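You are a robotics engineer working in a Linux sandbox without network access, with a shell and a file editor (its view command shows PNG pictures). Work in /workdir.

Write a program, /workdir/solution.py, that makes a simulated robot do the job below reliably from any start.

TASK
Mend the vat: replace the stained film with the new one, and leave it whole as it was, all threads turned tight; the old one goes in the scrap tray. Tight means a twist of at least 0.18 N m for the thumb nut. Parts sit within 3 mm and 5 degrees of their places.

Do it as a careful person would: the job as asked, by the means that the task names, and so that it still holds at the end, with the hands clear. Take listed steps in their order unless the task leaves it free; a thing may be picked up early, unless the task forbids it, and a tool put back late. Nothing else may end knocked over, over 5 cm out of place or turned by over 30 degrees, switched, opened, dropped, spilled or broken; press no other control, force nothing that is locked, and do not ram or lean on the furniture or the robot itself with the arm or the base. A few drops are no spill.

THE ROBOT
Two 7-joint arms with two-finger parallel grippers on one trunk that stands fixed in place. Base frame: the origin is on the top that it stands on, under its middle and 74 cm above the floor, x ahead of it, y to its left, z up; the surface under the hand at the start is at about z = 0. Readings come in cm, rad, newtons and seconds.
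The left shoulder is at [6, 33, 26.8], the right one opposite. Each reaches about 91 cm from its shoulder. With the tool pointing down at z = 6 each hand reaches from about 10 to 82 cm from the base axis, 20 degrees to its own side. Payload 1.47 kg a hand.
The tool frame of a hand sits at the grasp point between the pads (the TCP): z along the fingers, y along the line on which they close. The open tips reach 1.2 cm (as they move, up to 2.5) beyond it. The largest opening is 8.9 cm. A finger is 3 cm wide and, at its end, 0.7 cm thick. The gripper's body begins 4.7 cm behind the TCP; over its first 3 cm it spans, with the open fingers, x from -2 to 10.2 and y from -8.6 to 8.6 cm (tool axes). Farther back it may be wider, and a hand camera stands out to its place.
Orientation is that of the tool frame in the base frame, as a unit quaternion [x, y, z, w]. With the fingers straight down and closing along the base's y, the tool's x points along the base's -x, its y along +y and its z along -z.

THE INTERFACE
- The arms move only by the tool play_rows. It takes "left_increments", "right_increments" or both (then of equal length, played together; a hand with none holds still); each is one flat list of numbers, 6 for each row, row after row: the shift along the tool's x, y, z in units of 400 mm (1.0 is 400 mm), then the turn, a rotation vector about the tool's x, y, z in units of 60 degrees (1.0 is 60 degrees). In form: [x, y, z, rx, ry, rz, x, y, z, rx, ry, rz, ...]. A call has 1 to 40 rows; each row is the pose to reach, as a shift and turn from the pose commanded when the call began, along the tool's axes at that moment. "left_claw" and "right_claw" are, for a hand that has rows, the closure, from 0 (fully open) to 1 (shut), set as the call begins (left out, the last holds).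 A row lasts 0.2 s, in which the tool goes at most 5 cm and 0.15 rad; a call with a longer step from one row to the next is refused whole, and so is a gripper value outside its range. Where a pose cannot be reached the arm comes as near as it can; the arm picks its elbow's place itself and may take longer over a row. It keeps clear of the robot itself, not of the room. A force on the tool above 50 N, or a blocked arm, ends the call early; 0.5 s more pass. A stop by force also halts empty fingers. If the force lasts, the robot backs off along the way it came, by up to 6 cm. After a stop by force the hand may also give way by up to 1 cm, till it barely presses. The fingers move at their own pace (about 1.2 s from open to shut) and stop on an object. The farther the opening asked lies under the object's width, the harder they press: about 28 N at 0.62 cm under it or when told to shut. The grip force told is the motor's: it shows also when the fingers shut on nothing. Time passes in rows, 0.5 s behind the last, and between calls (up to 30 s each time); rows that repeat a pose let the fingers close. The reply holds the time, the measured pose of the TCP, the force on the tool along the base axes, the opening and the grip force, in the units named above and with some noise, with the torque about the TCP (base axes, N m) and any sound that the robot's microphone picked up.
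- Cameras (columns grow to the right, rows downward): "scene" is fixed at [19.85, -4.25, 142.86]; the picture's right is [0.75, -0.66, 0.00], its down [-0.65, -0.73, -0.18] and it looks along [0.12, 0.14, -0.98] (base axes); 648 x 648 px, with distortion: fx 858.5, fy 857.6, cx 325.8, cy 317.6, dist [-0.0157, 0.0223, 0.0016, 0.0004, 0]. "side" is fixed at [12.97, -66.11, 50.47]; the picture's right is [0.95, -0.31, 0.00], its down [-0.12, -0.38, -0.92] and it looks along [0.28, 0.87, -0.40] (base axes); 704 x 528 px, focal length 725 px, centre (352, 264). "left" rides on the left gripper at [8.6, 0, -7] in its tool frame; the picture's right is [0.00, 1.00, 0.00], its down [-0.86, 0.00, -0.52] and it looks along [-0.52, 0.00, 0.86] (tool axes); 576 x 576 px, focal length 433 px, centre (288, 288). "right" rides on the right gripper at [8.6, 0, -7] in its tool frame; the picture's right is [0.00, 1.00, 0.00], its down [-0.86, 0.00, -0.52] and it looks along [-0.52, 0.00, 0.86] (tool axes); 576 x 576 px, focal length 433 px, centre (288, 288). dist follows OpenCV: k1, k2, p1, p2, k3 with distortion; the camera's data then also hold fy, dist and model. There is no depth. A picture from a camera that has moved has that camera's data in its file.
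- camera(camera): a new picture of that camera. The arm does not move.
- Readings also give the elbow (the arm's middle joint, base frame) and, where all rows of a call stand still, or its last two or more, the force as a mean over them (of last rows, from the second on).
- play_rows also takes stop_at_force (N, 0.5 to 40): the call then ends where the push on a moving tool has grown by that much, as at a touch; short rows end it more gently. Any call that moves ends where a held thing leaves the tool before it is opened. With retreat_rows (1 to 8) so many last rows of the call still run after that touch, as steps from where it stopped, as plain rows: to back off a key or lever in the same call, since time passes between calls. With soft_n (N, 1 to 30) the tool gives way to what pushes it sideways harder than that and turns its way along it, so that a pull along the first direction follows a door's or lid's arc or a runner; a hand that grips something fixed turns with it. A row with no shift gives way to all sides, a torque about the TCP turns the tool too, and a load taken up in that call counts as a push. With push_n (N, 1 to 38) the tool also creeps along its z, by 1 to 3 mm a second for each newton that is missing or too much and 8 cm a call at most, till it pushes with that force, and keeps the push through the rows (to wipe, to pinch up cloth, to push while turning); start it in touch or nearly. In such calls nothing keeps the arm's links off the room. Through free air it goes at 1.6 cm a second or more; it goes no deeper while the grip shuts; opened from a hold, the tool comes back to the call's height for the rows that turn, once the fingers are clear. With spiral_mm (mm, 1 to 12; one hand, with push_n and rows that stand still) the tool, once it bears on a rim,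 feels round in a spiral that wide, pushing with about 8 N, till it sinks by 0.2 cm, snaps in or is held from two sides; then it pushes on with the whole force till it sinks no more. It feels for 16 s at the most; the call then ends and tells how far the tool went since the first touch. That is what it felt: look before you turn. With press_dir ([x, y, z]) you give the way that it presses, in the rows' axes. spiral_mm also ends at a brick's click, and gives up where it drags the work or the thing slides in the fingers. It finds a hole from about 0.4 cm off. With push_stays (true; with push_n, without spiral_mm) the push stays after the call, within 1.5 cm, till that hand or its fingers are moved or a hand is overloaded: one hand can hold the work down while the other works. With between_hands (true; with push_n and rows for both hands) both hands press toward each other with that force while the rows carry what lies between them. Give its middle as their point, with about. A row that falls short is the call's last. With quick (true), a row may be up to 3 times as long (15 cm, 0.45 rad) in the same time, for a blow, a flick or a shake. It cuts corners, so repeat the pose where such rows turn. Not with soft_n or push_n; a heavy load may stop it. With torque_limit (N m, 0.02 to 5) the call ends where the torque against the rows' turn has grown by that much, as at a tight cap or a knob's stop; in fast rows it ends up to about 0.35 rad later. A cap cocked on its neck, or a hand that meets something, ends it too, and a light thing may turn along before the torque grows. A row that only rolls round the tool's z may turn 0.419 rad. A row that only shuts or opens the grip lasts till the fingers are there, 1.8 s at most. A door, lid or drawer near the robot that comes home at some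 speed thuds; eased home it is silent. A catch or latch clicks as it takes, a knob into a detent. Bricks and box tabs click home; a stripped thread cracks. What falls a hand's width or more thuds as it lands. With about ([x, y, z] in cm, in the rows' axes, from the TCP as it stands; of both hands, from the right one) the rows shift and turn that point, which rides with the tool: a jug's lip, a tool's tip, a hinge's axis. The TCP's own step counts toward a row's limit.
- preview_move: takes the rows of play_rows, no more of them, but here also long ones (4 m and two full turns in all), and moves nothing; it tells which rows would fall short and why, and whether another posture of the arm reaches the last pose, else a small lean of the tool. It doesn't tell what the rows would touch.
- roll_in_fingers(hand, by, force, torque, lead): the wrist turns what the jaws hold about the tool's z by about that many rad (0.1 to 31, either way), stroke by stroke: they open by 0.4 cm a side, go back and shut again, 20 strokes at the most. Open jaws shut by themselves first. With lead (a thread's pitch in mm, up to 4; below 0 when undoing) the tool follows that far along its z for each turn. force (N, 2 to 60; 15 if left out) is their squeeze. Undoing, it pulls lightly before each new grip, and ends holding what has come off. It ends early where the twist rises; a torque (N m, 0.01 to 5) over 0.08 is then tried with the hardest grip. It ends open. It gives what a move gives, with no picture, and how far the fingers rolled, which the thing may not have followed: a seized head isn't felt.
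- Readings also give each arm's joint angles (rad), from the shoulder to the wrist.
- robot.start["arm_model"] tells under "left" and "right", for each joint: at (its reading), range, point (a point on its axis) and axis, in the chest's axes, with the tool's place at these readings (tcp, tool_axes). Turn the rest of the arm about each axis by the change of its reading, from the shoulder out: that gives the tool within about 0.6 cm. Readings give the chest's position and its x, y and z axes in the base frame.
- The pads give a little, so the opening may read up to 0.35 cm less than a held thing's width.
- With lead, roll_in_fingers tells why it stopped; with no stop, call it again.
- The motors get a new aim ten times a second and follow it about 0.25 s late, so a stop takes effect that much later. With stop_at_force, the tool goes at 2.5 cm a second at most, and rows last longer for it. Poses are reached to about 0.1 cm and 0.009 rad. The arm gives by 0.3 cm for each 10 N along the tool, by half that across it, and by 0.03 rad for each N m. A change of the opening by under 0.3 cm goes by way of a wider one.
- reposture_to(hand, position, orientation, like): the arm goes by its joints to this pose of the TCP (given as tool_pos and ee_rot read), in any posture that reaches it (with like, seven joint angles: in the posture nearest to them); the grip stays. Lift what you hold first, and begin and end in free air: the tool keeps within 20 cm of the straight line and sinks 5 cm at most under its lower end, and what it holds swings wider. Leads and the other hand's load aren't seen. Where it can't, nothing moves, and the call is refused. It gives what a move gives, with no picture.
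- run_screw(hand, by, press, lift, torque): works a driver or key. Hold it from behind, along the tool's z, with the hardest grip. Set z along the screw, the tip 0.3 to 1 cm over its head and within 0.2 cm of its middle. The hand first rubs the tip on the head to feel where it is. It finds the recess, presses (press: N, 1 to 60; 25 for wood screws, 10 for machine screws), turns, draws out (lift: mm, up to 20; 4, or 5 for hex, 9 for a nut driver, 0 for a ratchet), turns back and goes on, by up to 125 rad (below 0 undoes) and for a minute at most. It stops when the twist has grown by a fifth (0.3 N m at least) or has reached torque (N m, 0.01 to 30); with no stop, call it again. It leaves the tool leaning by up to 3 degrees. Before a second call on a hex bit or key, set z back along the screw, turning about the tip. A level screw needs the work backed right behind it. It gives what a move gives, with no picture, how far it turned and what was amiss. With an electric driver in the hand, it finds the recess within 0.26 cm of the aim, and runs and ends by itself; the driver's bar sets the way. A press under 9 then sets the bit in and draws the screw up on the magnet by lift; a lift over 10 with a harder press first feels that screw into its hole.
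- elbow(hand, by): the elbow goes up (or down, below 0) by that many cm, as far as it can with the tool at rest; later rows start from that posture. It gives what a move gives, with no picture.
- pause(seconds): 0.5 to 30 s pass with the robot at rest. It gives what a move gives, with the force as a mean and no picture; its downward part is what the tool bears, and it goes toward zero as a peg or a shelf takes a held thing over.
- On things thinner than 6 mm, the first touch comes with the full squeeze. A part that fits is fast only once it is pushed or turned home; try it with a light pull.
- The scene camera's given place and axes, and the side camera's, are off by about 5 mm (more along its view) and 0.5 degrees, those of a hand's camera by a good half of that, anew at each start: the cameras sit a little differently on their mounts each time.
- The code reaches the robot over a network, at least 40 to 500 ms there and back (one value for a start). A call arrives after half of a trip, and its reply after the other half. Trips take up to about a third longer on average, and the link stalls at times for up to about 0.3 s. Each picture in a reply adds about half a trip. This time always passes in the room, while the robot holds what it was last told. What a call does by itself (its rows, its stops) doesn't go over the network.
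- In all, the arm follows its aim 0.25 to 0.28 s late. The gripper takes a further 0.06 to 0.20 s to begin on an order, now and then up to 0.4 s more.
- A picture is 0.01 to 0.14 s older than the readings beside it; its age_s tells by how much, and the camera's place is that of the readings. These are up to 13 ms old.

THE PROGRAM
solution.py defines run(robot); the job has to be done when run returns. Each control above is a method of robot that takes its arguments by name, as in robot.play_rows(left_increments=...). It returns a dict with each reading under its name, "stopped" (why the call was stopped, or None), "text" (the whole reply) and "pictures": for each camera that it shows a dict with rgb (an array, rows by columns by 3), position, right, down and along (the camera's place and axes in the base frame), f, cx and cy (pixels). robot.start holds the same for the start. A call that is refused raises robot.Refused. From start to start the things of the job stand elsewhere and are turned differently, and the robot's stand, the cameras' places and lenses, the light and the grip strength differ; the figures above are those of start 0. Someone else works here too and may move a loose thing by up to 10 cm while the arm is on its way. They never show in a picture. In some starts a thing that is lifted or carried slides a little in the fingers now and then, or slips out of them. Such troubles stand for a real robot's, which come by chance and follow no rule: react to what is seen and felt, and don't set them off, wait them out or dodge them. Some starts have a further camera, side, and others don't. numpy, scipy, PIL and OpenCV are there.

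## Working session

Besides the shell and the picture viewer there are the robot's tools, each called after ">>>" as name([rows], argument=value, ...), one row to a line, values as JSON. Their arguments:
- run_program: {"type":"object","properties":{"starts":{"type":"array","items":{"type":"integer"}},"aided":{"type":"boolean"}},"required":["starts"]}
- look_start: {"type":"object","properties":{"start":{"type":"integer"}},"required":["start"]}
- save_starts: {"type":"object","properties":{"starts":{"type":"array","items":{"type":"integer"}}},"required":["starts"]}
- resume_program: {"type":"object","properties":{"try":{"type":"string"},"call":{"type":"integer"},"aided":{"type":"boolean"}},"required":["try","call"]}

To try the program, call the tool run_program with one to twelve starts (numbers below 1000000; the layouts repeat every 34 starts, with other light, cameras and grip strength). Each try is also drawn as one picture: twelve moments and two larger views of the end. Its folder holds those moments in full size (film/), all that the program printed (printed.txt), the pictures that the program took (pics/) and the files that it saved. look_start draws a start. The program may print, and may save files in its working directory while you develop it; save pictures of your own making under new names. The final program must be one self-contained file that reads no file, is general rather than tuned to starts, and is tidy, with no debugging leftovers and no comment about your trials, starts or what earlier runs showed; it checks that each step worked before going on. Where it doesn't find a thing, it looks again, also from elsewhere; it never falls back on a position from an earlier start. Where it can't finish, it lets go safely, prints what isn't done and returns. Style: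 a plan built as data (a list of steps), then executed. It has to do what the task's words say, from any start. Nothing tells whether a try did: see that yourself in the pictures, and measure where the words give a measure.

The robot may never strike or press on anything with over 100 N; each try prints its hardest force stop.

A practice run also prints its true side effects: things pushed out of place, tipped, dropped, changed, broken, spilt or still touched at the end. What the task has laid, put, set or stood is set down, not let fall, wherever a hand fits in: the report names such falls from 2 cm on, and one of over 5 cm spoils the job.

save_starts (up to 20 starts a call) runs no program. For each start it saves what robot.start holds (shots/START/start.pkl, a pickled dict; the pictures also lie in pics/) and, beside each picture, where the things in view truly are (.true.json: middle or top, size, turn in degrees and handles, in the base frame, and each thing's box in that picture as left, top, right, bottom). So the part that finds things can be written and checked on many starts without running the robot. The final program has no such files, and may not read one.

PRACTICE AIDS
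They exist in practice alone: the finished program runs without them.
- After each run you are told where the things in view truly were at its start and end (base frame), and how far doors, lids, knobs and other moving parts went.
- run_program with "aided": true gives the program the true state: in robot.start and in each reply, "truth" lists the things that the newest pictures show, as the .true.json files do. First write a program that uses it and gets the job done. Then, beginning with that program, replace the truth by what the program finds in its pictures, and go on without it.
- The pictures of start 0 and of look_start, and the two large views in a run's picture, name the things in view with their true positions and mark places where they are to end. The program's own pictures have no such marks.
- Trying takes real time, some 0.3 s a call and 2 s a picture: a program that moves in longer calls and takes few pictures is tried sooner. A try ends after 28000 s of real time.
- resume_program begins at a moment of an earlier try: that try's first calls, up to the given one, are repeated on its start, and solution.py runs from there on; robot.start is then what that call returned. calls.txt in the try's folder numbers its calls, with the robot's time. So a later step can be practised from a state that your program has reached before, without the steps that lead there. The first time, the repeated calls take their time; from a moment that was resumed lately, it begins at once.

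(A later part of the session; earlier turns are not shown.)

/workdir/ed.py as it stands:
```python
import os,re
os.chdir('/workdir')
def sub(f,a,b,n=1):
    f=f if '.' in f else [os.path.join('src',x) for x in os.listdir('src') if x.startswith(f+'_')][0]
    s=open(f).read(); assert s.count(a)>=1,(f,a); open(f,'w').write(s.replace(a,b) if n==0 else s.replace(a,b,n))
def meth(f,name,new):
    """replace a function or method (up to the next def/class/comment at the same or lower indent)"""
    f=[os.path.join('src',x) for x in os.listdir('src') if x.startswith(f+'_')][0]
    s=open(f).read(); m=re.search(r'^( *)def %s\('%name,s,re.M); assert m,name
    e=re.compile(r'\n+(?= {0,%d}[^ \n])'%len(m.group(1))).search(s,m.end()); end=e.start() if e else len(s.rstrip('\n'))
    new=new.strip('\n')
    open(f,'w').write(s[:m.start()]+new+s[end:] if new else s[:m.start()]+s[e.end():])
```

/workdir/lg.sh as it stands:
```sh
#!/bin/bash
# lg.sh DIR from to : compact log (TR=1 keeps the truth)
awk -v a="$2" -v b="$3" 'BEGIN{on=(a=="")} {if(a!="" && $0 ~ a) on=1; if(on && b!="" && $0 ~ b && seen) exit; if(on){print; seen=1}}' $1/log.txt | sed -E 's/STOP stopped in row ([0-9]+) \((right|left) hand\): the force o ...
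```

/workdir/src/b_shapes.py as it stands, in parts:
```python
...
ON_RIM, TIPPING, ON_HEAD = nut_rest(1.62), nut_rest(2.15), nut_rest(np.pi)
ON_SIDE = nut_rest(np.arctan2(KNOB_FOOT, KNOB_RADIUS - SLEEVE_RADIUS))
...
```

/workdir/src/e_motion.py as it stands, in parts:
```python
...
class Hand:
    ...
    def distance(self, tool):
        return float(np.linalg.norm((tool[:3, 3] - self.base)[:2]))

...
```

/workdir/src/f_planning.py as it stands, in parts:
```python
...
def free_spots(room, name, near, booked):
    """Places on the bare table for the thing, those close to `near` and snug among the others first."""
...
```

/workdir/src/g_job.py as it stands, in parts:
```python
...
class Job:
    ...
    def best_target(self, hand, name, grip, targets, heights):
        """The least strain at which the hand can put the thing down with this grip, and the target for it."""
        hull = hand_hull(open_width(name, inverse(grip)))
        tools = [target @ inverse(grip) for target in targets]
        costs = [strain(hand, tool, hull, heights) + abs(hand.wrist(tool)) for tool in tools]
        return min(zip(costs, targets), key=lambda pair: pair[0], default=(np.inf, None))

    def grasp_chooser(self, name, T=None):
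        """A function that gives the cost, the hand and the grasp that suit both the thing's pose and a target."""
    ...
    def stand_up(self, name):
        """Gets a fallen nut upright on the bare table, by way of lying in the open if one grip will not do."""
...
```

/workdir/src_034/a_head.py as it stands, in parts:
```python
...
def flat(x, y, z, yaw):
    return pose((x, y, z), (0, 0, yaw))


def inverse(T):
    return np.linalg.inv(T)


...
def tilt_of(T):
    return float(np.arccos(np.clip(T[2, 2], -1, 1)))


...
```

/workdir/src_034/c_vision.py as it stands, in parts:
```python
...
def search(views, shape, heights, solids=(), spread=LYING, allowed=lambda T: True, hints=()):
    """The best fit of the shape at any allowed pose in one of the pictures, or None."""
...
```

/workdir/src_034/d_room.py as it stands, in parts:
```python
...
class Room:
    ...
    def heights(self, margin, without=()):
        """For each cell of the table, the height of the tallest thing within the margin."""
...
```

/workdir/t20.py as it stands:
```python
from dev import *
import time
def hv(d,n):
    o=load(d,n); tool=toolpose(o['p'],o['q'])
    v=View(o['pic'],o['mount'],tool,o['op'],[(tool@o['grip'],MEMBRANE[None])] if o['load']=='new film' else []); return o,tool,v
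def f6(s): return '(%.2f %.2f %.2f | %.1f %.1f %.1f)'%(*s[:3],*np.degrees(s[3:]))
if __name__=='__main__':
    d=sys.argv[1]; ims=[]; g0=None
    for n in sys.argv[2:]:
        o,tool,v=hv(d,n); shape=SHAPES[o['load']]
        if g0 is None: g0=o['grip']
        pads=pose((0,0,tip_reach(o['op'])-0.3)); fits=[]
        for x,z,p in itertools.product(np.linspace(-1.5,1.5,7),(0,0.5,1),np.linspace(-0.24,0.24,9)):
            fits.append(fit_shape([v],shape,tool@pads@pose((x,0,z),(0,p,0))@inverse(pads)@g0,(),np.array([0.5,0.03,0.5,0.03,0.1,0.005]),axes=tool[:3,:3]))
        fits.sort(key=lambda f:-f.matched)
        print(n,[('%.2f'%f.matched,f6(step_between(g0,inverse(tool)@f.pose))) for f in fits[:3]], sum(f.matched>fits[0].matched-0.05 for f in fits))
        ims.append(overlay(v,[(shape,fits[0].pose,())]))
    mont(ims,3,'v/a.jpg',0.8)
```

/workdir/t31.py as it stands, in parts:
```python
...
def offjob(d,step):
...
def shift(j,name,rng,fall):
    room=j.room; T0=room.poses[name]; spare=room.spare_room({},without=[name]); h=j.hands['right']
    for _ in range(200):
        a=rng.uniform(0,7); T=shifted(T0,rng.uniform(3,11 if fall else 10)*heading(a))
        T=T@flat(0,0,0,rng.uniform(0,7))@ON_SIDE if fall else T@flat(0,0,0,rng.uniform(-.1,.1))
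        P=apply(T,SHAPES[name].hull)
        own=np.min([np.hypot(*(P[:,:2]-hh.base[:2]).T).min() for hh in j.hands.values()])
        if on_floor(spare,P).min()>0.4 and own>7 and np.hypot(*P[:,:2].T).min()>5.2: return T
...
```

```bash
cd /workdir && W=150 ./lg.sh runs/035_start141 "STEP drop" "" | grep -v "^\[pic\|play[0-9]*  p\|^sweep" | sed -E 's/ T \[[^]]*\]//; s/ J \[.*\]//' | head -90; for s in 150 153 157; do echo == $s; grep "STEP\|TROUBLE\|END-TO\|stand up" runs/035_start$s/log.txt | cut -c1-110; done
```

```text
STEP drop
181.5 r play3 claw=0.55 p [42.92,-0.88,13.63] psi 44.92 tilt 0.2 F [-0.4,-0.4,0.3] op 4.02/0
sight first nut <42.92 -0.90 0.00 y45.0 t0.0> m0.82 n125 c0.87
search <42.92 -0.90 0.00 y-0.0 t0.0> m0.85 n121 c0.85
189.4 r play20 force=4.0 p [43.03,-0.89,4.96] psi 44.92 tilt 0.1 F [0.2,-0.2,0.5] op 4.02/0
192.2 r play1 claw=0.82 p [42.93,-0.86,4.72] psi 44.92 tilt 0.4 F [0.5,0.3,-0.5] op 2.70/28
193.7 r play3 force=9.0 p [42.9,-0.92,6.18] psi 44.92 tilt 0.4 F [0.0,-0.5,-1.2] op 2.70/28
held first nut <42.81 -0.97 1.43 y44.9 t0.5> m0.85 n140 c0.88 (-0.12 -0.05 0.03 | -0.05 -0.49 -0.00)
199.8 r play1 claw=0.49 p [22.72,9.74,8.93] psi 125.83 tilt 17.3 F [-0.1,0.7,-0.6] op 4.54/0
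201.4 r play1 claw=0.89 p [22.72,9.74,8.92] psi 125.83 tilt 17.3 F [-0.3,0.2,-0.1] op 1.01/0
202.8 r play1 claw=0.74 p [22.72,9.74,8.92] psi 125.83 tilt 17.3 F [-0.2,-0.1,-0.6] op 2.35/0
205.0 r play7 force=15.0 p [22.94,9.86,11.99] psi 125.82 tilt 17.2 F [0.2,-0.1,0.2] op 2.35/0
208.3 r play10 claw=0.0 p [21.5,9.67,25.62] psi 70.22 tilt 25.7 F [0.5,-0.5,0.5] op 8.83/0
sight first nut <21.81 10.64 0.00 y125.8 t0.0> m0.93 n104 c0.99
search <21.81 10.64 0.00 y0.0 t0.0> m0.94 n104 c0.98
212.1 r play6 claw=0.0 p [31.3,0.96,25.92] psi 53.68 tilt 25.9 F [-0.8,-0.3,0.1] op 8.83/0
sight foot <31.77 2.02 -0.00 y70.7 t0.0> m0.88 n1065 c0.93
STEP stand
STEP drop
215.8 r play8 claw=0.55 p [21.69,10.51,13.61] psi 80.51 tilt 0.1 F [0.0,0.1,0.0] op 3.96/0
sight first nut <21.77 10.64 0.00 y125.8 t0.0> m0.87 n121 c0.86
search <21.78 10.64 0.00 y0.0 t0.0> m0.89 n117 c0.88
224.0 r play19 force=4.0 p [21.79,10.62,5.13] psi 80.92 tilt 0.2 F [0.4,-0.6,0.7] op 3.93/0
228.0 r play1 claw=0.82 p [21.77,10.59,4.72] psi 80.59 tilt 0.4 F [0.4,0.0,-0.2] op 2.67/25
229.4 r play3 force=9.0 p [21.72,10.62,6.09] psi 80.59 tilt 0.4 F [-0.1,0.3,-0.5] op 2.67/25
held first nut <21.68 10.60 1.30 y125.6 t0.8> m0.88 n139 c0.88 (-0.06 -0.03 0.07 | -0.04 -1.16 -0.00)
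234.8 r play1 claw=0.49 p [20.14,12.04,8.93] psi 130.01 tilt 24.2 F [-0.1,0.1,-0.1] op 4.45/0
236.4 r play1 claw=0.89 p [20.14,12.04,8.93] psi 130.01 tilt 24.2 F [0.4,0.5,0.1] op 0.91/0
237.8 r play1 claw=0.74 p [20.14,12.04,8.92] psi 130.01 tilt 24.2 F [0.1,0.1,-0.2] op 2.28/0
240.0 r play7 force=15.0 p [20.12,12.09,11.94] psi 130.01 tilt 24.2 F [0.3,0.2,-0.5] op 2.34/0
243.1 r play10 claw=0.0 p [18.56,12.06,25.95] psi 74.68 tilt 26.0 F [-0.5,1.0,0.1] op 8.88/0
sight first nut <18.89 13.49 0.00 y177.4 t0.0> m0.00 n109 c0.03
search <24.06 9.18 3.50 y60.0 t180.0> m0.88 n173 c0.83
249.4 r repo0 position=[26.53148762298931,-1.0241025772999315,30.0] p [26.56,-1.03,30.04] psi 57.39 tilt 0.0 F [0.5,-0.1,-0.2] op 8
251.7 r play6 claw=0.0 p [30.96,0.94,25.81] psi 53.40 tilt 25.9 F [0.1,0.2,0.0] op 8.88/0
sight foot <31.76 2.00 -0.00 y70.7 t0.0> m0.85 n1069 c0.89
STEP stand
stand up <24.06 9.18 3.50 y172.5 t180.0> [inf,inf,609.348,200.314] 32 5
255.7 r play8 claw=0.55 p [24.09,9.25,11.58] psi 82.38 tilt 0.1 F [0.4,-0.7,-0.3] op 3.94/0
sight first nut <24.04 9.19 3.50 y-97.5 t180.0> m0.94 n160 c0.85
search <24.04 9.19 3.50 y-108.0 t180.0> m0.95 n161 c0.89
263.5 r play20 force=4.0 p [23.89,9.14,2.92] psi 82.46 tilt 0.1 F [0.6,-0.7,0.3] op 3.94/0
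267.5 r play1 claw=0.82 p [24.03,9.12,2.81] psi 82.46 tilt 0.5 F [-0.3,0.5,-0.1] op 2.64/24
269.0 r play3 force=9.0 p [24.14,9.06,4.14] psi 82.46 tilt 0.5 F [-0.1,-0.3,-0.8] op 2.64/24
held first nut <24.14 9.23 4.85 y-97.5 t178.1> m0.91 n159 c0.88 (0.17 -0.03 0.02 | -0.03 -2.41 -0.00)
held first nut <30.94 -33.91 7.60 y-179.8 t179.5> m0.84 n143 c0.84 (0.07 -0.05 -0.08 | 0.01 -0.42 -0.00)
277.9 r play11 force=4.0 p [31.0,-34.07,3.84] psi -0.35 tilt 2.8 F [-0.2,-0.2,-0.3] op 2.64/24
280.9 r play17 force=2.0 p [30.9,-34.07,2.86] psi -0.22 tilt 2.8 F [-0.3,0.0,0.7] op 2.64/24 TOUCH r11
282.2 r play1 claw=0.55 p [30.9,-34.07,2.86] psi -0.22 tilt 2.8 F [-0.1,0.3,-0.4] op 4.04/0
sight first nut <31.01 -34.03 3.50 y180.0 t180.0> m0.91 n160 c0.80
search <31.02 -34.02 3.50 y-12.0 t180.0> m0.90 n161 c0.83
stand up <31.01 -34.03 3.50 y180.0 t180.0> [inf,inf,609.118,200.081] 32 5
287.4 r play3 claw=0.55 p [31.13,-34.06,11.57] psi 0.34 tilt 0.3 F [0.3,-0.8,0.7] op 4.04/0
sight first nut <31.00 -34.04 3.50 y180.0 t180.0> m0.91 n160 c0.85
search <31.00 -34.04 3.50 y12.0 t180.0> m0.90 n162 c0.88
295.2 r play20 force=4.0 p [31.3,-34.04,2.96] psi 0.23 tilt 0.2 F [0.1,0.1,0.5] op 4.04/0
299.2 r play1 claw=0.82 p [30.97,-34.06,2.74] psi -0.23 tilt 0.4 F [0.3,-0.5,-0.1] op 2.66/25
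300.7 r play3 force=9.0 p [31.02,-34.03,4.29] psi -0.23 tilt 0.4 F [-0.1,0.1,0.4] op 2.66/24
held first nut <31.15 -33.97 5.05 y179.8 t178.4> m0.86 n144 c0.85 (0.13 -0.07 -0.03 | 0.02 -1.70 -0.00)
held first nut <31.00 -33.92 7.64 y179.7 t178.9> m0.82 n142 c0.83 (0.11 -0.01 -0.12 | -0.09 -0.73 -0.00)
306.8 r play11 force=4.0 p [30.91,-34.14,3.45] psi 0.34 tilt 2.7 F [-0.1,-0.3,-0.9] op 2.66/25
309.1 r play14 force=2.0 p [30.83,-34.09,2.83] psi 0.34 tilt 2.6 F [0.0,0.3,0.5] op 2.66/25 TOUCH r7
310.5 r play1 claw=0.54 p [30.85,-34.1,2.82] psi 0.34 tilt 2.6 F [-0.6,-0.2,-0.6] op 4.04/0
sight first nut <30.98 -34.04 3.50 y-180.0 t180.0> m0.88 n160 c0.81
search <30.98 -34.04 3.50 y-12.0 t180.0> m0.88 n161 c0.83
stand up <30.98 -34.04 3.50 y-180.0 t180.0> [inf,inf,609.118,200.082] 32 5
316.2 r play3 claw=0.55 p [31.04,-34.1,11.77] psi 0.00 tilt 0.4 F [0.2,-0.4,-1.4] op 4.04/0
sight first nut <30.97 -34.06 3.50 y180.0 t180.0> m0.92 n160 c0.84
search <30.97 -34.06 3.50 y12.0 t180.0> m0.92 n162 c0.87
324.1 r play19 force=4.0 p [31.22,-34.04,3.04] psi -0.11 tilt 0.2 F [-0.7,-1.1,0.1] op 4.04/0
327.0 r play1 claw=0.82 p [31.0,-34.05,2.8] psi -0.00 tilt 0.3 F [-0.6,0.4,0.5] op 2.64/24
328.4 r play3 force=9.0 p [30.84,-34.04,4.28] psi -0.00 tilt 0.3 F [-0.5,0.1,-0.3] op 2.64/25
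held first nut <30.93 -34.02 5.01 y-180.0 t178.3> m0.85 n160 c0.86 (0.08 -0.02 -0.00 | 0.03 -1.45 -0.00)
held first nut <30.91 -33.99 7.59 y179.9 t179.4> m0.83 n141 c0.83 (0.06 -0.06 -0.06 | -0.00 -0.77 -0.00)
334.6 r play11 force=4.0 p [31.03,-34.04,3.54] psi 0.34 tilt 2.0 F [0.3,-0.2,-0.3] op 2.64/24
336.9 r play14 force=2.0 p [30.94,-33.96,2.85] psi 0.34 tilt 2.0 F [0.0,0.2,1.0] op 2.64/24 TOUCH r8
338.2 r play1 claw=0.55 p [30.94,-33.97,2.84] psi -0.12 tilt 2.0 F [-0.3,0.1,0.0] op 4.04/0
sight first nut <31.04 -33.94 3.50 y-180.0 t180.0> m0.87 n160 c0.83
search <31.04 -33.92 3.50 y12.0 t180.0> m0.89 n162 c0.85
stand up <31.04 -33.94 3.50 y-180.0 t180.0> [inf,inf,609.114,200.077] 32 5
343.9 r play3 claw=0.55 p [30.97,-33.95,11.84] psi 0.34 tilt 0.3 F [0.0,0.3,0.2] op 4.04/0
sight first nut <31.00 -33.94 3.50 y-180.0 t180.0> m0.92 n160 c0.83
search <31.00 -33.94 3.50 y12.0 t180.0> m0.92 n162 c0.86
352.3 r play20 force=4.0 p [31.12,-33.91,3.21] psi -0.23 tilt 0.2 F [1.3,0.1,0.4] op 4.04/0
356.3 r play1 claw=0.82 p [31.04,-33.9,2.73] psi -0.23 tilt 0.6 F [0.1,-0.3,1.1] op 2.67/25
357.8 r play3 force=9.0 p [30.99,-34.04,4.2] psi -0.23 tilt 0.6 F [-0.1,-0.7,0.2] op 2.67/25
held first nut <31.09 -33.99 5.04 y179.8 t178.1> m0.88 n158 c0.87 (0.10 -0.04 -0.12 | 0.11 -2.24 -0.00)
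held first nut <31.03 -33.98 7.53 y-179.8 t179.0> m0.84 n150 c0.85 (0.05 -0.00 -0.07 | -0.01 -0.70 -0.00)
364.1 r play11 force=4.0 p [30.95,-34.07,3.51] psi 0.22 tilt 3.0 F [0.7,-0.3,-1.0] op 2.67/24
366.6 r play15 force=2.0 p [31.04,-33.93,2.78] psi -0.35 tilt 3.0 F [-1.1,-0.6,1.1] op 2.67/25 TOUCH r9
== 150
STEP look over the table
STEP make room round the vat
STEP take off the first nut
STEP drop
STEP stand
stand up <46.04 -18.14 3.50 y63.0 t180.0> [inf, inf, 85.127, 203.827] 128 18
TROUBLE the first nut has moved
stand up <40.91 -31.31 0.68 y-90.0 t75.4> [inf, 97.217, 186.099, inf] 128 18
END-TO-END
stand up <43.26 -18.58 0.68 y67.2 t75.4> [6.189, 41.272, 95.229, inf] 128 21
STEP drop
STEP stand
STEP drop
STEP stand
STEP drop
STEP stand
stand up <27.49 -8.25 3.50 y144.0 t180.0> [inf, inf, 84.937, 203.759] 128 28
TROUBLE the first nut has moved
stand up <42.69 -7.68 0.68 y111.4 t75.4> [inf, 71.725, 167.061, inf] 128 26
TROUBLE the first nut has moved
stand up <42.81 -7.78 1.47 y-66.8 t92.8> [inf, 110.93, 131.287, inf] 128 30
END-TO-END
stand up <37.70 -41.41 0.68 y69.2 t75.4> [6.873, 41.542, 83.629, inf] 128 33
STEP screw on the first nut
STEP tighten the first nut
== 153
STEP look over the table
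STEP make room round the vat
STEP take off the first nut
STEP drop
STEP stand
STEP drop
STEP stand
STEP drop
STEP stand
stand up <33.41 -2.38 3.50 y-135.0 t180.0> [inf, inf, 83.5, 200.085] 128 39
TROUBLE the first nut has moved
stand up <45.78 -27.18 1.47 y-90.5 t92.8> [inf, 95.227, 115.699, inf] 128 36
END-TO-END
stand up <46.42 -1.13 0.68 y130.0 t75.4> [7.017, 41.577, 83.665, inf] 128 40
STEP drop
STEP stand
stand up <30.78 -8.47 0.68 y33.9 t75.4> [inf, 43.201, 138.371, inf] 128 34
END-TO-END
stand up <39.42 -26.18 0.68 y22.8 t75.4> [5.688, 40.366, 156.359, inf] 128 36
STEP screw on the first nut
STEP tighten the first nut
== 157
STEP look over the table
STEP make room round the vat
STEP take off the first nut
STEP drop
TROUBLE the right hand did not arrive: stopped in row 9 (right hand): the held thing left the tool; the comman
STEP stand
stand up <31.08 -0.72 1.47 y149.5 t92.8> [inf, 223.878, 251.748, inf] 48 13
TROUBLE there is no clear way for the left hand
stand up <31.08 -0.72 1.47 y149.5 t92.8> [inf, 203.855, 222.936, inf] 128 43
END-TO-END
TROUBLE the left hand met something on its way down
stand up <40.07 37.29 15.03 y32.3 t92.4> [inf, 100.234, 121.411, inf] 128 35
END-TO-END
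stand up <32.21 44.74 0.68 y131.3 t75.4> [7.226, 41.787, 83.882, inf] 128 53
STEP drop
STEP stand
stand up <32.14 20.09 0.68 y98.0 t75.4> [inf, 62.972, 160.99, inf] 128 50
END-TO-END
stand up <27.87 -7.81 0.68 y45.8 t75.4> [5.528, 40.546, 114.907, inf] 32 13
STEP drop
STEP stand
stand up <25.13 -6.86 3.50 y45.0 t180.0> [inf, inf, 83.989, 200.718] 48 13
TROUBLE the first nut has moved
stand up <25.64 -9.24 0.68 y133.5 t75.4> [inf, 40.347, 136.04, inf] 48 13
END-TO-END
stand up <24.36 -7.50 0.68 y156.4 t75.4> [9.911, 41.866, 83.956, inf] 48 11
STEP drop
TROUBLE the right hand did not arrive: stopped in row 12 (right hand): the held thing left the tool; the comma
STEP stand
STEP screw on the first nut
STEP tighten the first nut
```

```bash
cd /workdir && cat > p40.py <<'E'
from ed import *
meth('g','open_spots','''
    def open_spots(self, name, near, turner):
        """Places on the table for a fallen nut, well within reach of the hand that turns it, unbooked ones first."""
        booked = {other: spot for other, spot in self.booked.items() if other in self.room.pile}
        spots = (spot for shunned in (booked, {}) for spot in free_spots(self.room, name, near, shunned)
                 if turner.distance(spot) < 60 and min(hand.distance(spot) for hand in self.hands.values()) > 25)
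        return list(itertools.islice(spots, 20))[::2]
''')
E
python3 p40.py; cat > t32.py <<'E'
# Monte Carlo: the whole chain of standing a nut up, with ideal transfers
from t31 import *
rng=np.random.default_rng(int(sys.argv[1])); stat=[]
for d in sorted(glob.glob('runs/03[34]_start*'))[int(sys.argv[1])::2]:
    L=open(d+'/log.txt').read()
    for step,name in [('take off the second nut','first nut'),('screw on the first nut','first nut')]:
        j=offjob(d,step)
        if 'take' in step:
            m=re.search(r'booked \{(.*)\}',L).group(1)
            j.booked={a.strip():flat(float(x),float(y),0,np.radians(float(w))) for a,x,y,w in re.findall(r'([a-z ]+) <(\S+) (\S+) \S+ y(\S+) ',m)}
        T0=j.room.poses[name]; out=[]
        for rest in (ON_HEAD,ON_SIDE):
            j.room.poses[name]=T0; T=shift(j,name,rng,True)
            j.room.poses[name]=T@inverse(ON_SIDE)@rest; res=[]
            def transfer(nm,targets):
                c,h,g=j.grasp_chooser(nm)(targets); res.append(c)
                _,t=j.best_target(h,nm,inverse(g),targets,j.room.heights(0.4,without=[*j.room.pile,nm])); j.active=h
                j.room.poses[nm]=t@inverse(TIPPING)@ON_SIDE if abs(tilt_of(t)-2.15)<.01 else t
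            j.transfer=transfer
            try: j.stand_up(name); ok=''
            except Trouble: ok=' FAIL@%.0f,%.0f'%tuple(T[:2,3])
            out.append('/'.join('%.0f'%c for c in res)+ok)
        print(d[14:],step[:4],' | '.join(out),flush=True)
E
export OMP_NUM_THREADS=1; (timeout 560 python3 t32.py 0 > o1.txt 2>&1 & timeout 560 python3 t32.py 1 > o2.txt 2>&1; wait); paste o1.txt o2.txt | column -t -s $'\t'
```

```text
bash: column: command not found
```

```bash
cd /workdir && paste o1.txt o2.txt
```

```text
135 take 6/7 | 30/6	136 take  FAIL@4,-16 | 1/8
135 scre 9/7 |  FAIL@13,19	136 scre 5/7 | 23/7
137 take 20/7 | 2/8	138 take 4/7 | 33
137 scre 7/7 | 1/8	138 scre 5/11 | 8
139 take 3/7 | 11/5	140 take 4/7 | 22
139 scre 5/7 | 40/6	140 scre 5/7 | 11/8
141 take 4/7 | 1/6	142 take 4/7 | 22/7
141 scre 8/7 | 20/5	142 scre 4/8 | 35/7
143 take 4/7 | 24/8	144 take 4/7 | 71/8
143 scre 5/7 | 11/5	144 scre 10/7 | 121/6
145 take 4/7 | 22	146 take 4/7 | 79/7
145 scre 4/7 | 12	146 scre 5/7 | 29
147 take 4/7 | 38	148 take 15/7 | 1/6
147 scre 5/7 | 98	148 scre 5/7 | 9/7
149 take 10/7 | 7/8	150 take 3/7 | 7
149 scre  FAIL@11,22 | 16/8	150 scre 4/7 | 20/7
151 take 5/14 | 2/6	152 take 4/7 | 22
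151 scre 4/7 | 6	152 scre 7/7 | 3/8
153 take 6/7 | 47/7	154 take 74/9 | 2/8
153 scre 5/7 | 2/8	154 scre 3/7 | 39
155 take 3/7 | 23	156 take 3/7 | 65/22
155 scre 4/7 | 6	156 scre 3/7 | 89
157 take 4/7 | 7	158 take 5/7 | 8
157 scre 5/7 | 23	158 scre 11/7 | 14/5
```

```bash
cd /workdir && f(){ grep -n -B$3 -A$4 "$2" $1/log.txt | sed -E 's/ T \[[^]]*\]//; s/^[0-9]+[-:] *//; s/STOP stopped in row ([0-9]+) \((right|left) hand\): the force on the tool changed.*/TOUCH r\1/' | cut -c1-170; }; f runs/035_start157 "TROUBLE the left hand met" 9 3; echo; f runs/034_start151 "it fell short" 7 5; echo; f runs/034_start158 "did not get to" 12 1
```

```text
273.4 l play1 claw=0.72 p [32.18, -2.27, 2.94] psi -118.48 tilt 29.9 F [0.0, 0.5, 1.0] op 3.49/26 J [0.6, 0.5, -0.7, -0.4]  
274.8 l play3 force=9.0 p [32.19, -2.35, 4.4] psi -118.48 tilt 29.9 F [-0.3, 1.1, -0.1] op 3.49/26 J [0.6, 0.5, -0.7, -0.5]  
[pic 24 left] 
held first nut <31.01 -0.79 2.95 y146.6 t92.8> m0.84 n118 c0.94 (0.07 0.03 -0.13 | 0.06 -0.09 -0.00)
280.1 l play18  p [31.25, 19.22, 6.61] psi -22.60 tilt 34.1 F [0.1, -0.6, -0.4] op 3.49/25 J [0.3, 0.3, -0.2, 0.4]  
[pic 25 left] 
held first nut <30.32 18.20 4.74 y68.1 t75.3> m0.79 n121 c0.77 (0.27 0.02 -0.22 | 0.07 -0.04 -0.00)
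END-TO-END
283.2 l play11 force=4.0 p [30.93, 19.36, 4.46] psi -22.65 tilt 34.0 F [0.6, 0.7, 1.6] op 3.49/25 J [0.3, 0.3, -0.2, 0.5] TOUCH r9
TROUBLE the left hand met something on its way down
287.2 l play16 force=15.0 p [30.84, 19.31, 12.23] psi -22.60 tilt 34.1 F [0.3, -0.7, 0.8] op 3.49/25 J [0.3, 0.3, -0.2, 0.4]  
289.9 l play8  p [37.54, 5.63, 17.01] psi -40.86 tilt 0.4 F [0.3, -0.1, -0.8] op 3.49/26 J [0.4, 0.3, 0.0, -0.0]  
[pic 26 left] 

811.8 l play16 torque_limit=0.15 claw=0.81 p [16.3, -12.33, 8.44] psi 116.15 tilt 0.4 F [-1.4, -0.3, 0.3] op 2.69/24 J [0.2, 1.2, -0.7, -2.4]  
816.2 l play16 claw=0.55 p [16.35, -12.34, 8.39] psi 59.75 tilt 0.7 F [0.7, 0.1, -0.7] op 4.02/0 J [1.0, 0.4, -0.1, 2.5]  
820.8 l play16 torque_limit=0.15 claw=0.81 p [16.31, -12.32, 8.29] psi 116.15 tilt 0.5 F [-2.0, 3.3, 0.9] op 2.69/25 J [0.2, 1.2, -0.7, -2.4]  
825.2 l play16 claw=0.55 p [16.3, -12.38, 8.37] psi 59.59 tilt 0.7 F [0.2, 0.6, 0.0] op 3.95/0 J [1.0, 0.4, -0.1, 2.5]  
828.8 l play11 torque_limit=0.15 claw=0.81 p [16.34, -12.24, 8.31] psi -116.91 tilt 0.6 F [-2.3, 2.8, 1.5] op 2.66/25 J [0.5, 0.9, -0.3, -0.4]  
829.9 l play1 claw=0.55 p [16.36, -12.38, 8.32] psi -116.91 tilt 0.6 F [0.5, -0.2, 0.0] op 3.98/0 J [0.5, 0.9, -0.3, -0.4]  
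831.1 l play4  p [16.35, -12.32, 14.03] psi -116.91 tilt 0.6 F [0.1, 0.4, 0.3] op 3.98/0 J [0.4, 1.0, -0.2, -0.6]  ['left hand out of reach, approached as far as the arm 
TROUBLE the left hand did not arrive: it fell short
832.4 l play1 claw=0.41 p [16.35, -12.33, 14.03] psi -116.91 tilt 0.6 F [-0.2, 0.5, -0.2] op 5.25/0 J [0.4, 1.0, -0.2, -0.6]  
833.2 l play1 force=15.0 p [16.35, -12.33, 14.03] psi -116.91 tilt 0.6 F [-0.5, -0.3, -0.4] op 5.25/0 J [0.4, 1.0, -0.2, -0.6]  
sweep second nut 17.24 left [-2.9, 2.9]
836.0 l play8 claw=0.55 p [16.24, -12.27, 17.39] psi -77.41 tilt 0.4 F [0.8, 0.7, -0.4] op 3.95/0 J [0.4, 0.9, -0.1, 0.0]  
[pic 69 left] 
--
858.5 l play4 claw=0.81 p [16.3, -12.34, 8.28] psi -88.54 tilt 0.3 F [2.5, 0.0, 0.2] op 2.67/24 J [0.5, 0.9, -0.4, 0.1]  
860.0 l play4 claw=0.81 p [16.26, -12.31, 8.27] psi -99.66 tilt 0.2 F [0.8, 0.4, 0.0] op 2.67/25 J [0.5, 0.9, -0.4, -0.1]  
861.7 l play4 claw=0.81 p [16.26, -12.31, 8.27] psi -105.11 tilt 0.1 F [0.1, 0.8, 0.9] op 2.67/25 J [0.5, 0.9, -0.4, -0.2]  
863.4 l play4 claw=0.81 p [16.26, -12.31, 8.27] psi -111.03 tilt 0.1 F [0.2, 0.4, 0.3] op 2.67/25 J [0.4, 0.9, -0.4, -0.3]  
twists [0.0, 0.08, 0.16, 0.21, 0.39]
864.6 l play1 claw=0.55 p [16.2, -12.29, 8.25] psi -111.60 tilt 0.4 F [-0.1, 0.7, -0.3] op 3.94/0 J [0.4, 0.9, -0.4, -0.3]  
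865.9 l play4  p [16.24, -12.31, 14.1] psi -111.51 tilt 0.3 F [0.1, -0.2, 0.6] op 3.94/0 J [0.3, 1.0, -0.2, -0.4]  ['left hand out of reach, approached as far as the arm 
TROUBLE the left hand did not arrive: it fell short
867.1 l play1 claw=0.41 p [16.24, -12.31, 14.09] psi -111.51 tilt 0.3 F [0.9, -0.3, -0.1] op 5.26/0 J [0.3, 1.0, -0.2, -0.4]  
868.0 l play1 force=15.0 p [16.24, -12.31, 14.09] psi -111.51 tilt 0.3 F [-0.1, 0.2, 1.3] op 5.26/0 J [0.3, 1.0, -0.2, -0.4]  
sweep second nut 17.24 left [-2.9, 2.9]
preview left hand would fall short: row 1, 2, 3, 4, 5, 6 (row 1: the arm would meet the other arm; short by 0.7 cm and 0.122 rad; another posture of the arm reaches the l
870.9 l play8 claw=0.55 p [16.11, -12.38, 17.42] psi -77.18 tilt 0.2 F [0.5, -0.4, 0.3] op 3.94/0 J [0.3, 1.0, -0.1, 0.1]  

531.3 r play2  p [21.94, -8.49, 5.78] psi 102.09 tilt 0.1 F [0.3, -0.3, 0.2] op 2.16/0 J [1.7, -0.8, -0.4, -0.5]  
532.4 r play2  p [21.98, -8.73, 5.58] psi 102.59 tilt 0.1 F [-0.4, 0.0, 0.7] op 2.16/0 J [1.7, -0.8, -0.4, -0.5]  
533.4 r play2  p [22.0, -8.62, 5.56] psi 102.59 tilt 0.1 F [0.1, 0.5, 0.2] op 2.16/0 J [1.7, -0.8, -0.4, -0.5]  
534.8 r play1 claw=1.0 p [22.01, -8.62, 5.56] psi 102.66 tilt 0.4 F [1.4, 0.0, 0.2] op 0.78/28 J [1.7, -0.8, -0.4, -0.5]  
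536.5 r play1  p [22.01, -8.62, 5.7] psi 102.66 tilt 0.6 F [0.1, -0.2, -2.2] op 0.78/27 J [1.7, -0.8, -0.4, -0.5]  
539.2 r play13 force=15.0 p [25.51, -5.8, 5.65] psi 102.34 tilt 0.6 F [4.1, 1.4, -0.1] op 0.78/27 J [1.8, -0.9, -0.3, -0.6] TOUCH r11
540.4 r paus0 seconds=0.6 p [25.52, -5.86, 5.73] psi 102.50 tilt 0.6 F [3.2, 1.5, -1.6] op 0.78/28 J [1.8, -0.9, -0.3, -0.6]  
541.7 r play2 force=3.1 p [25.52, -5.82, 5.57] psi 102.50 tilt 0.2 F [2.2, -0.3, 0.0] op 0.78/27 J [1.8, -0.9, -0.2, -0.7] TOUCH r2
543.7 r play1 claw=0.75 p [25.24, -6.04, 5.46] psi 102.50 tilt 0.3 F [0.9, -0.1, -0.1] op 2.24/0 J [1.8, -0.9, -0.3, -0.7]  
545.1 r play4  p [25.49, -6.04, 14.7] psi 102.34 tilt 0.0 F [1.0, 0.3, 0.7] op 2.24/0 J [1.7, -0.7, -0.4, -0.5]  
[pic 44 right] 
sight foot <21.81 -8.47 0.00 y102.0 t0.0> m0.91 n1167 c0.99
TROUBLE the vat did not get to its place
546.7 r play1 claw=0.6 p [25.5, -6.03, 14.7] psi 102.50 tilt 0.2 F [-0.1, -0.1, -0.7] op 3.56/0 J [1.7, -0.7, -0.4, -0.5]  
```

```bash
cd /workdir && wc -l src/*.py && cat strip.py && cat mk.sh && grep -n "let_go" src/*.py
```

```text
   98 src/a_head.py
  224 src/b_shapes.py
  341 src/c_vision.py
  119 src/d_room.py
  218 src/e_motion.py
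  207 src/f_planning.py
  837 src/g_job.py
 2044 total
# final build: the sources without the development notes
import glob,re
s='\n\n\n'.join(open(f).read().strip('\n') for f in sorted(glob.glob('/workdir/src/[a-z]_*.py')))+'\n'
s=s.replace('def note(*words):\n    pass\n\n\n','')
s=re.sub(r'^ *note\(.*\n','',s,flags=re.M)
open('/workdir/solution.py','w').write(s)
#!/bin/bash
# ./mk.sh            -> final build ; ./mk.sh dbg.py [eN.py] -> development build
python3 - "$@" <<'P'
import glob,sys
parts=[open(f).read().strip('\n') for f in sorted(glob.glob('/workdir/src/[a-z]_*.py'))+['/workdir/'+a for a in sys.argv[1:]]]
open('/workdir/solution.py','w').write('\n\n\n'.join(parts)+'\n')
P
python3 -m py_compile /workdir/solution.py
src/g_job.py:385:    def let_go(self, hand):
src/g_job.py:397:        self.let_go(hand)
src/g_job.py:466:        self.let_go(hand)
src/g_job.py:688:            self.let_go(hand)
src/g_job.py:710:        self.let_go(hand)
src/g_job.py:722:        self.let_go(hand)
src/g_job.py:750:            self.let_go(hand)
```

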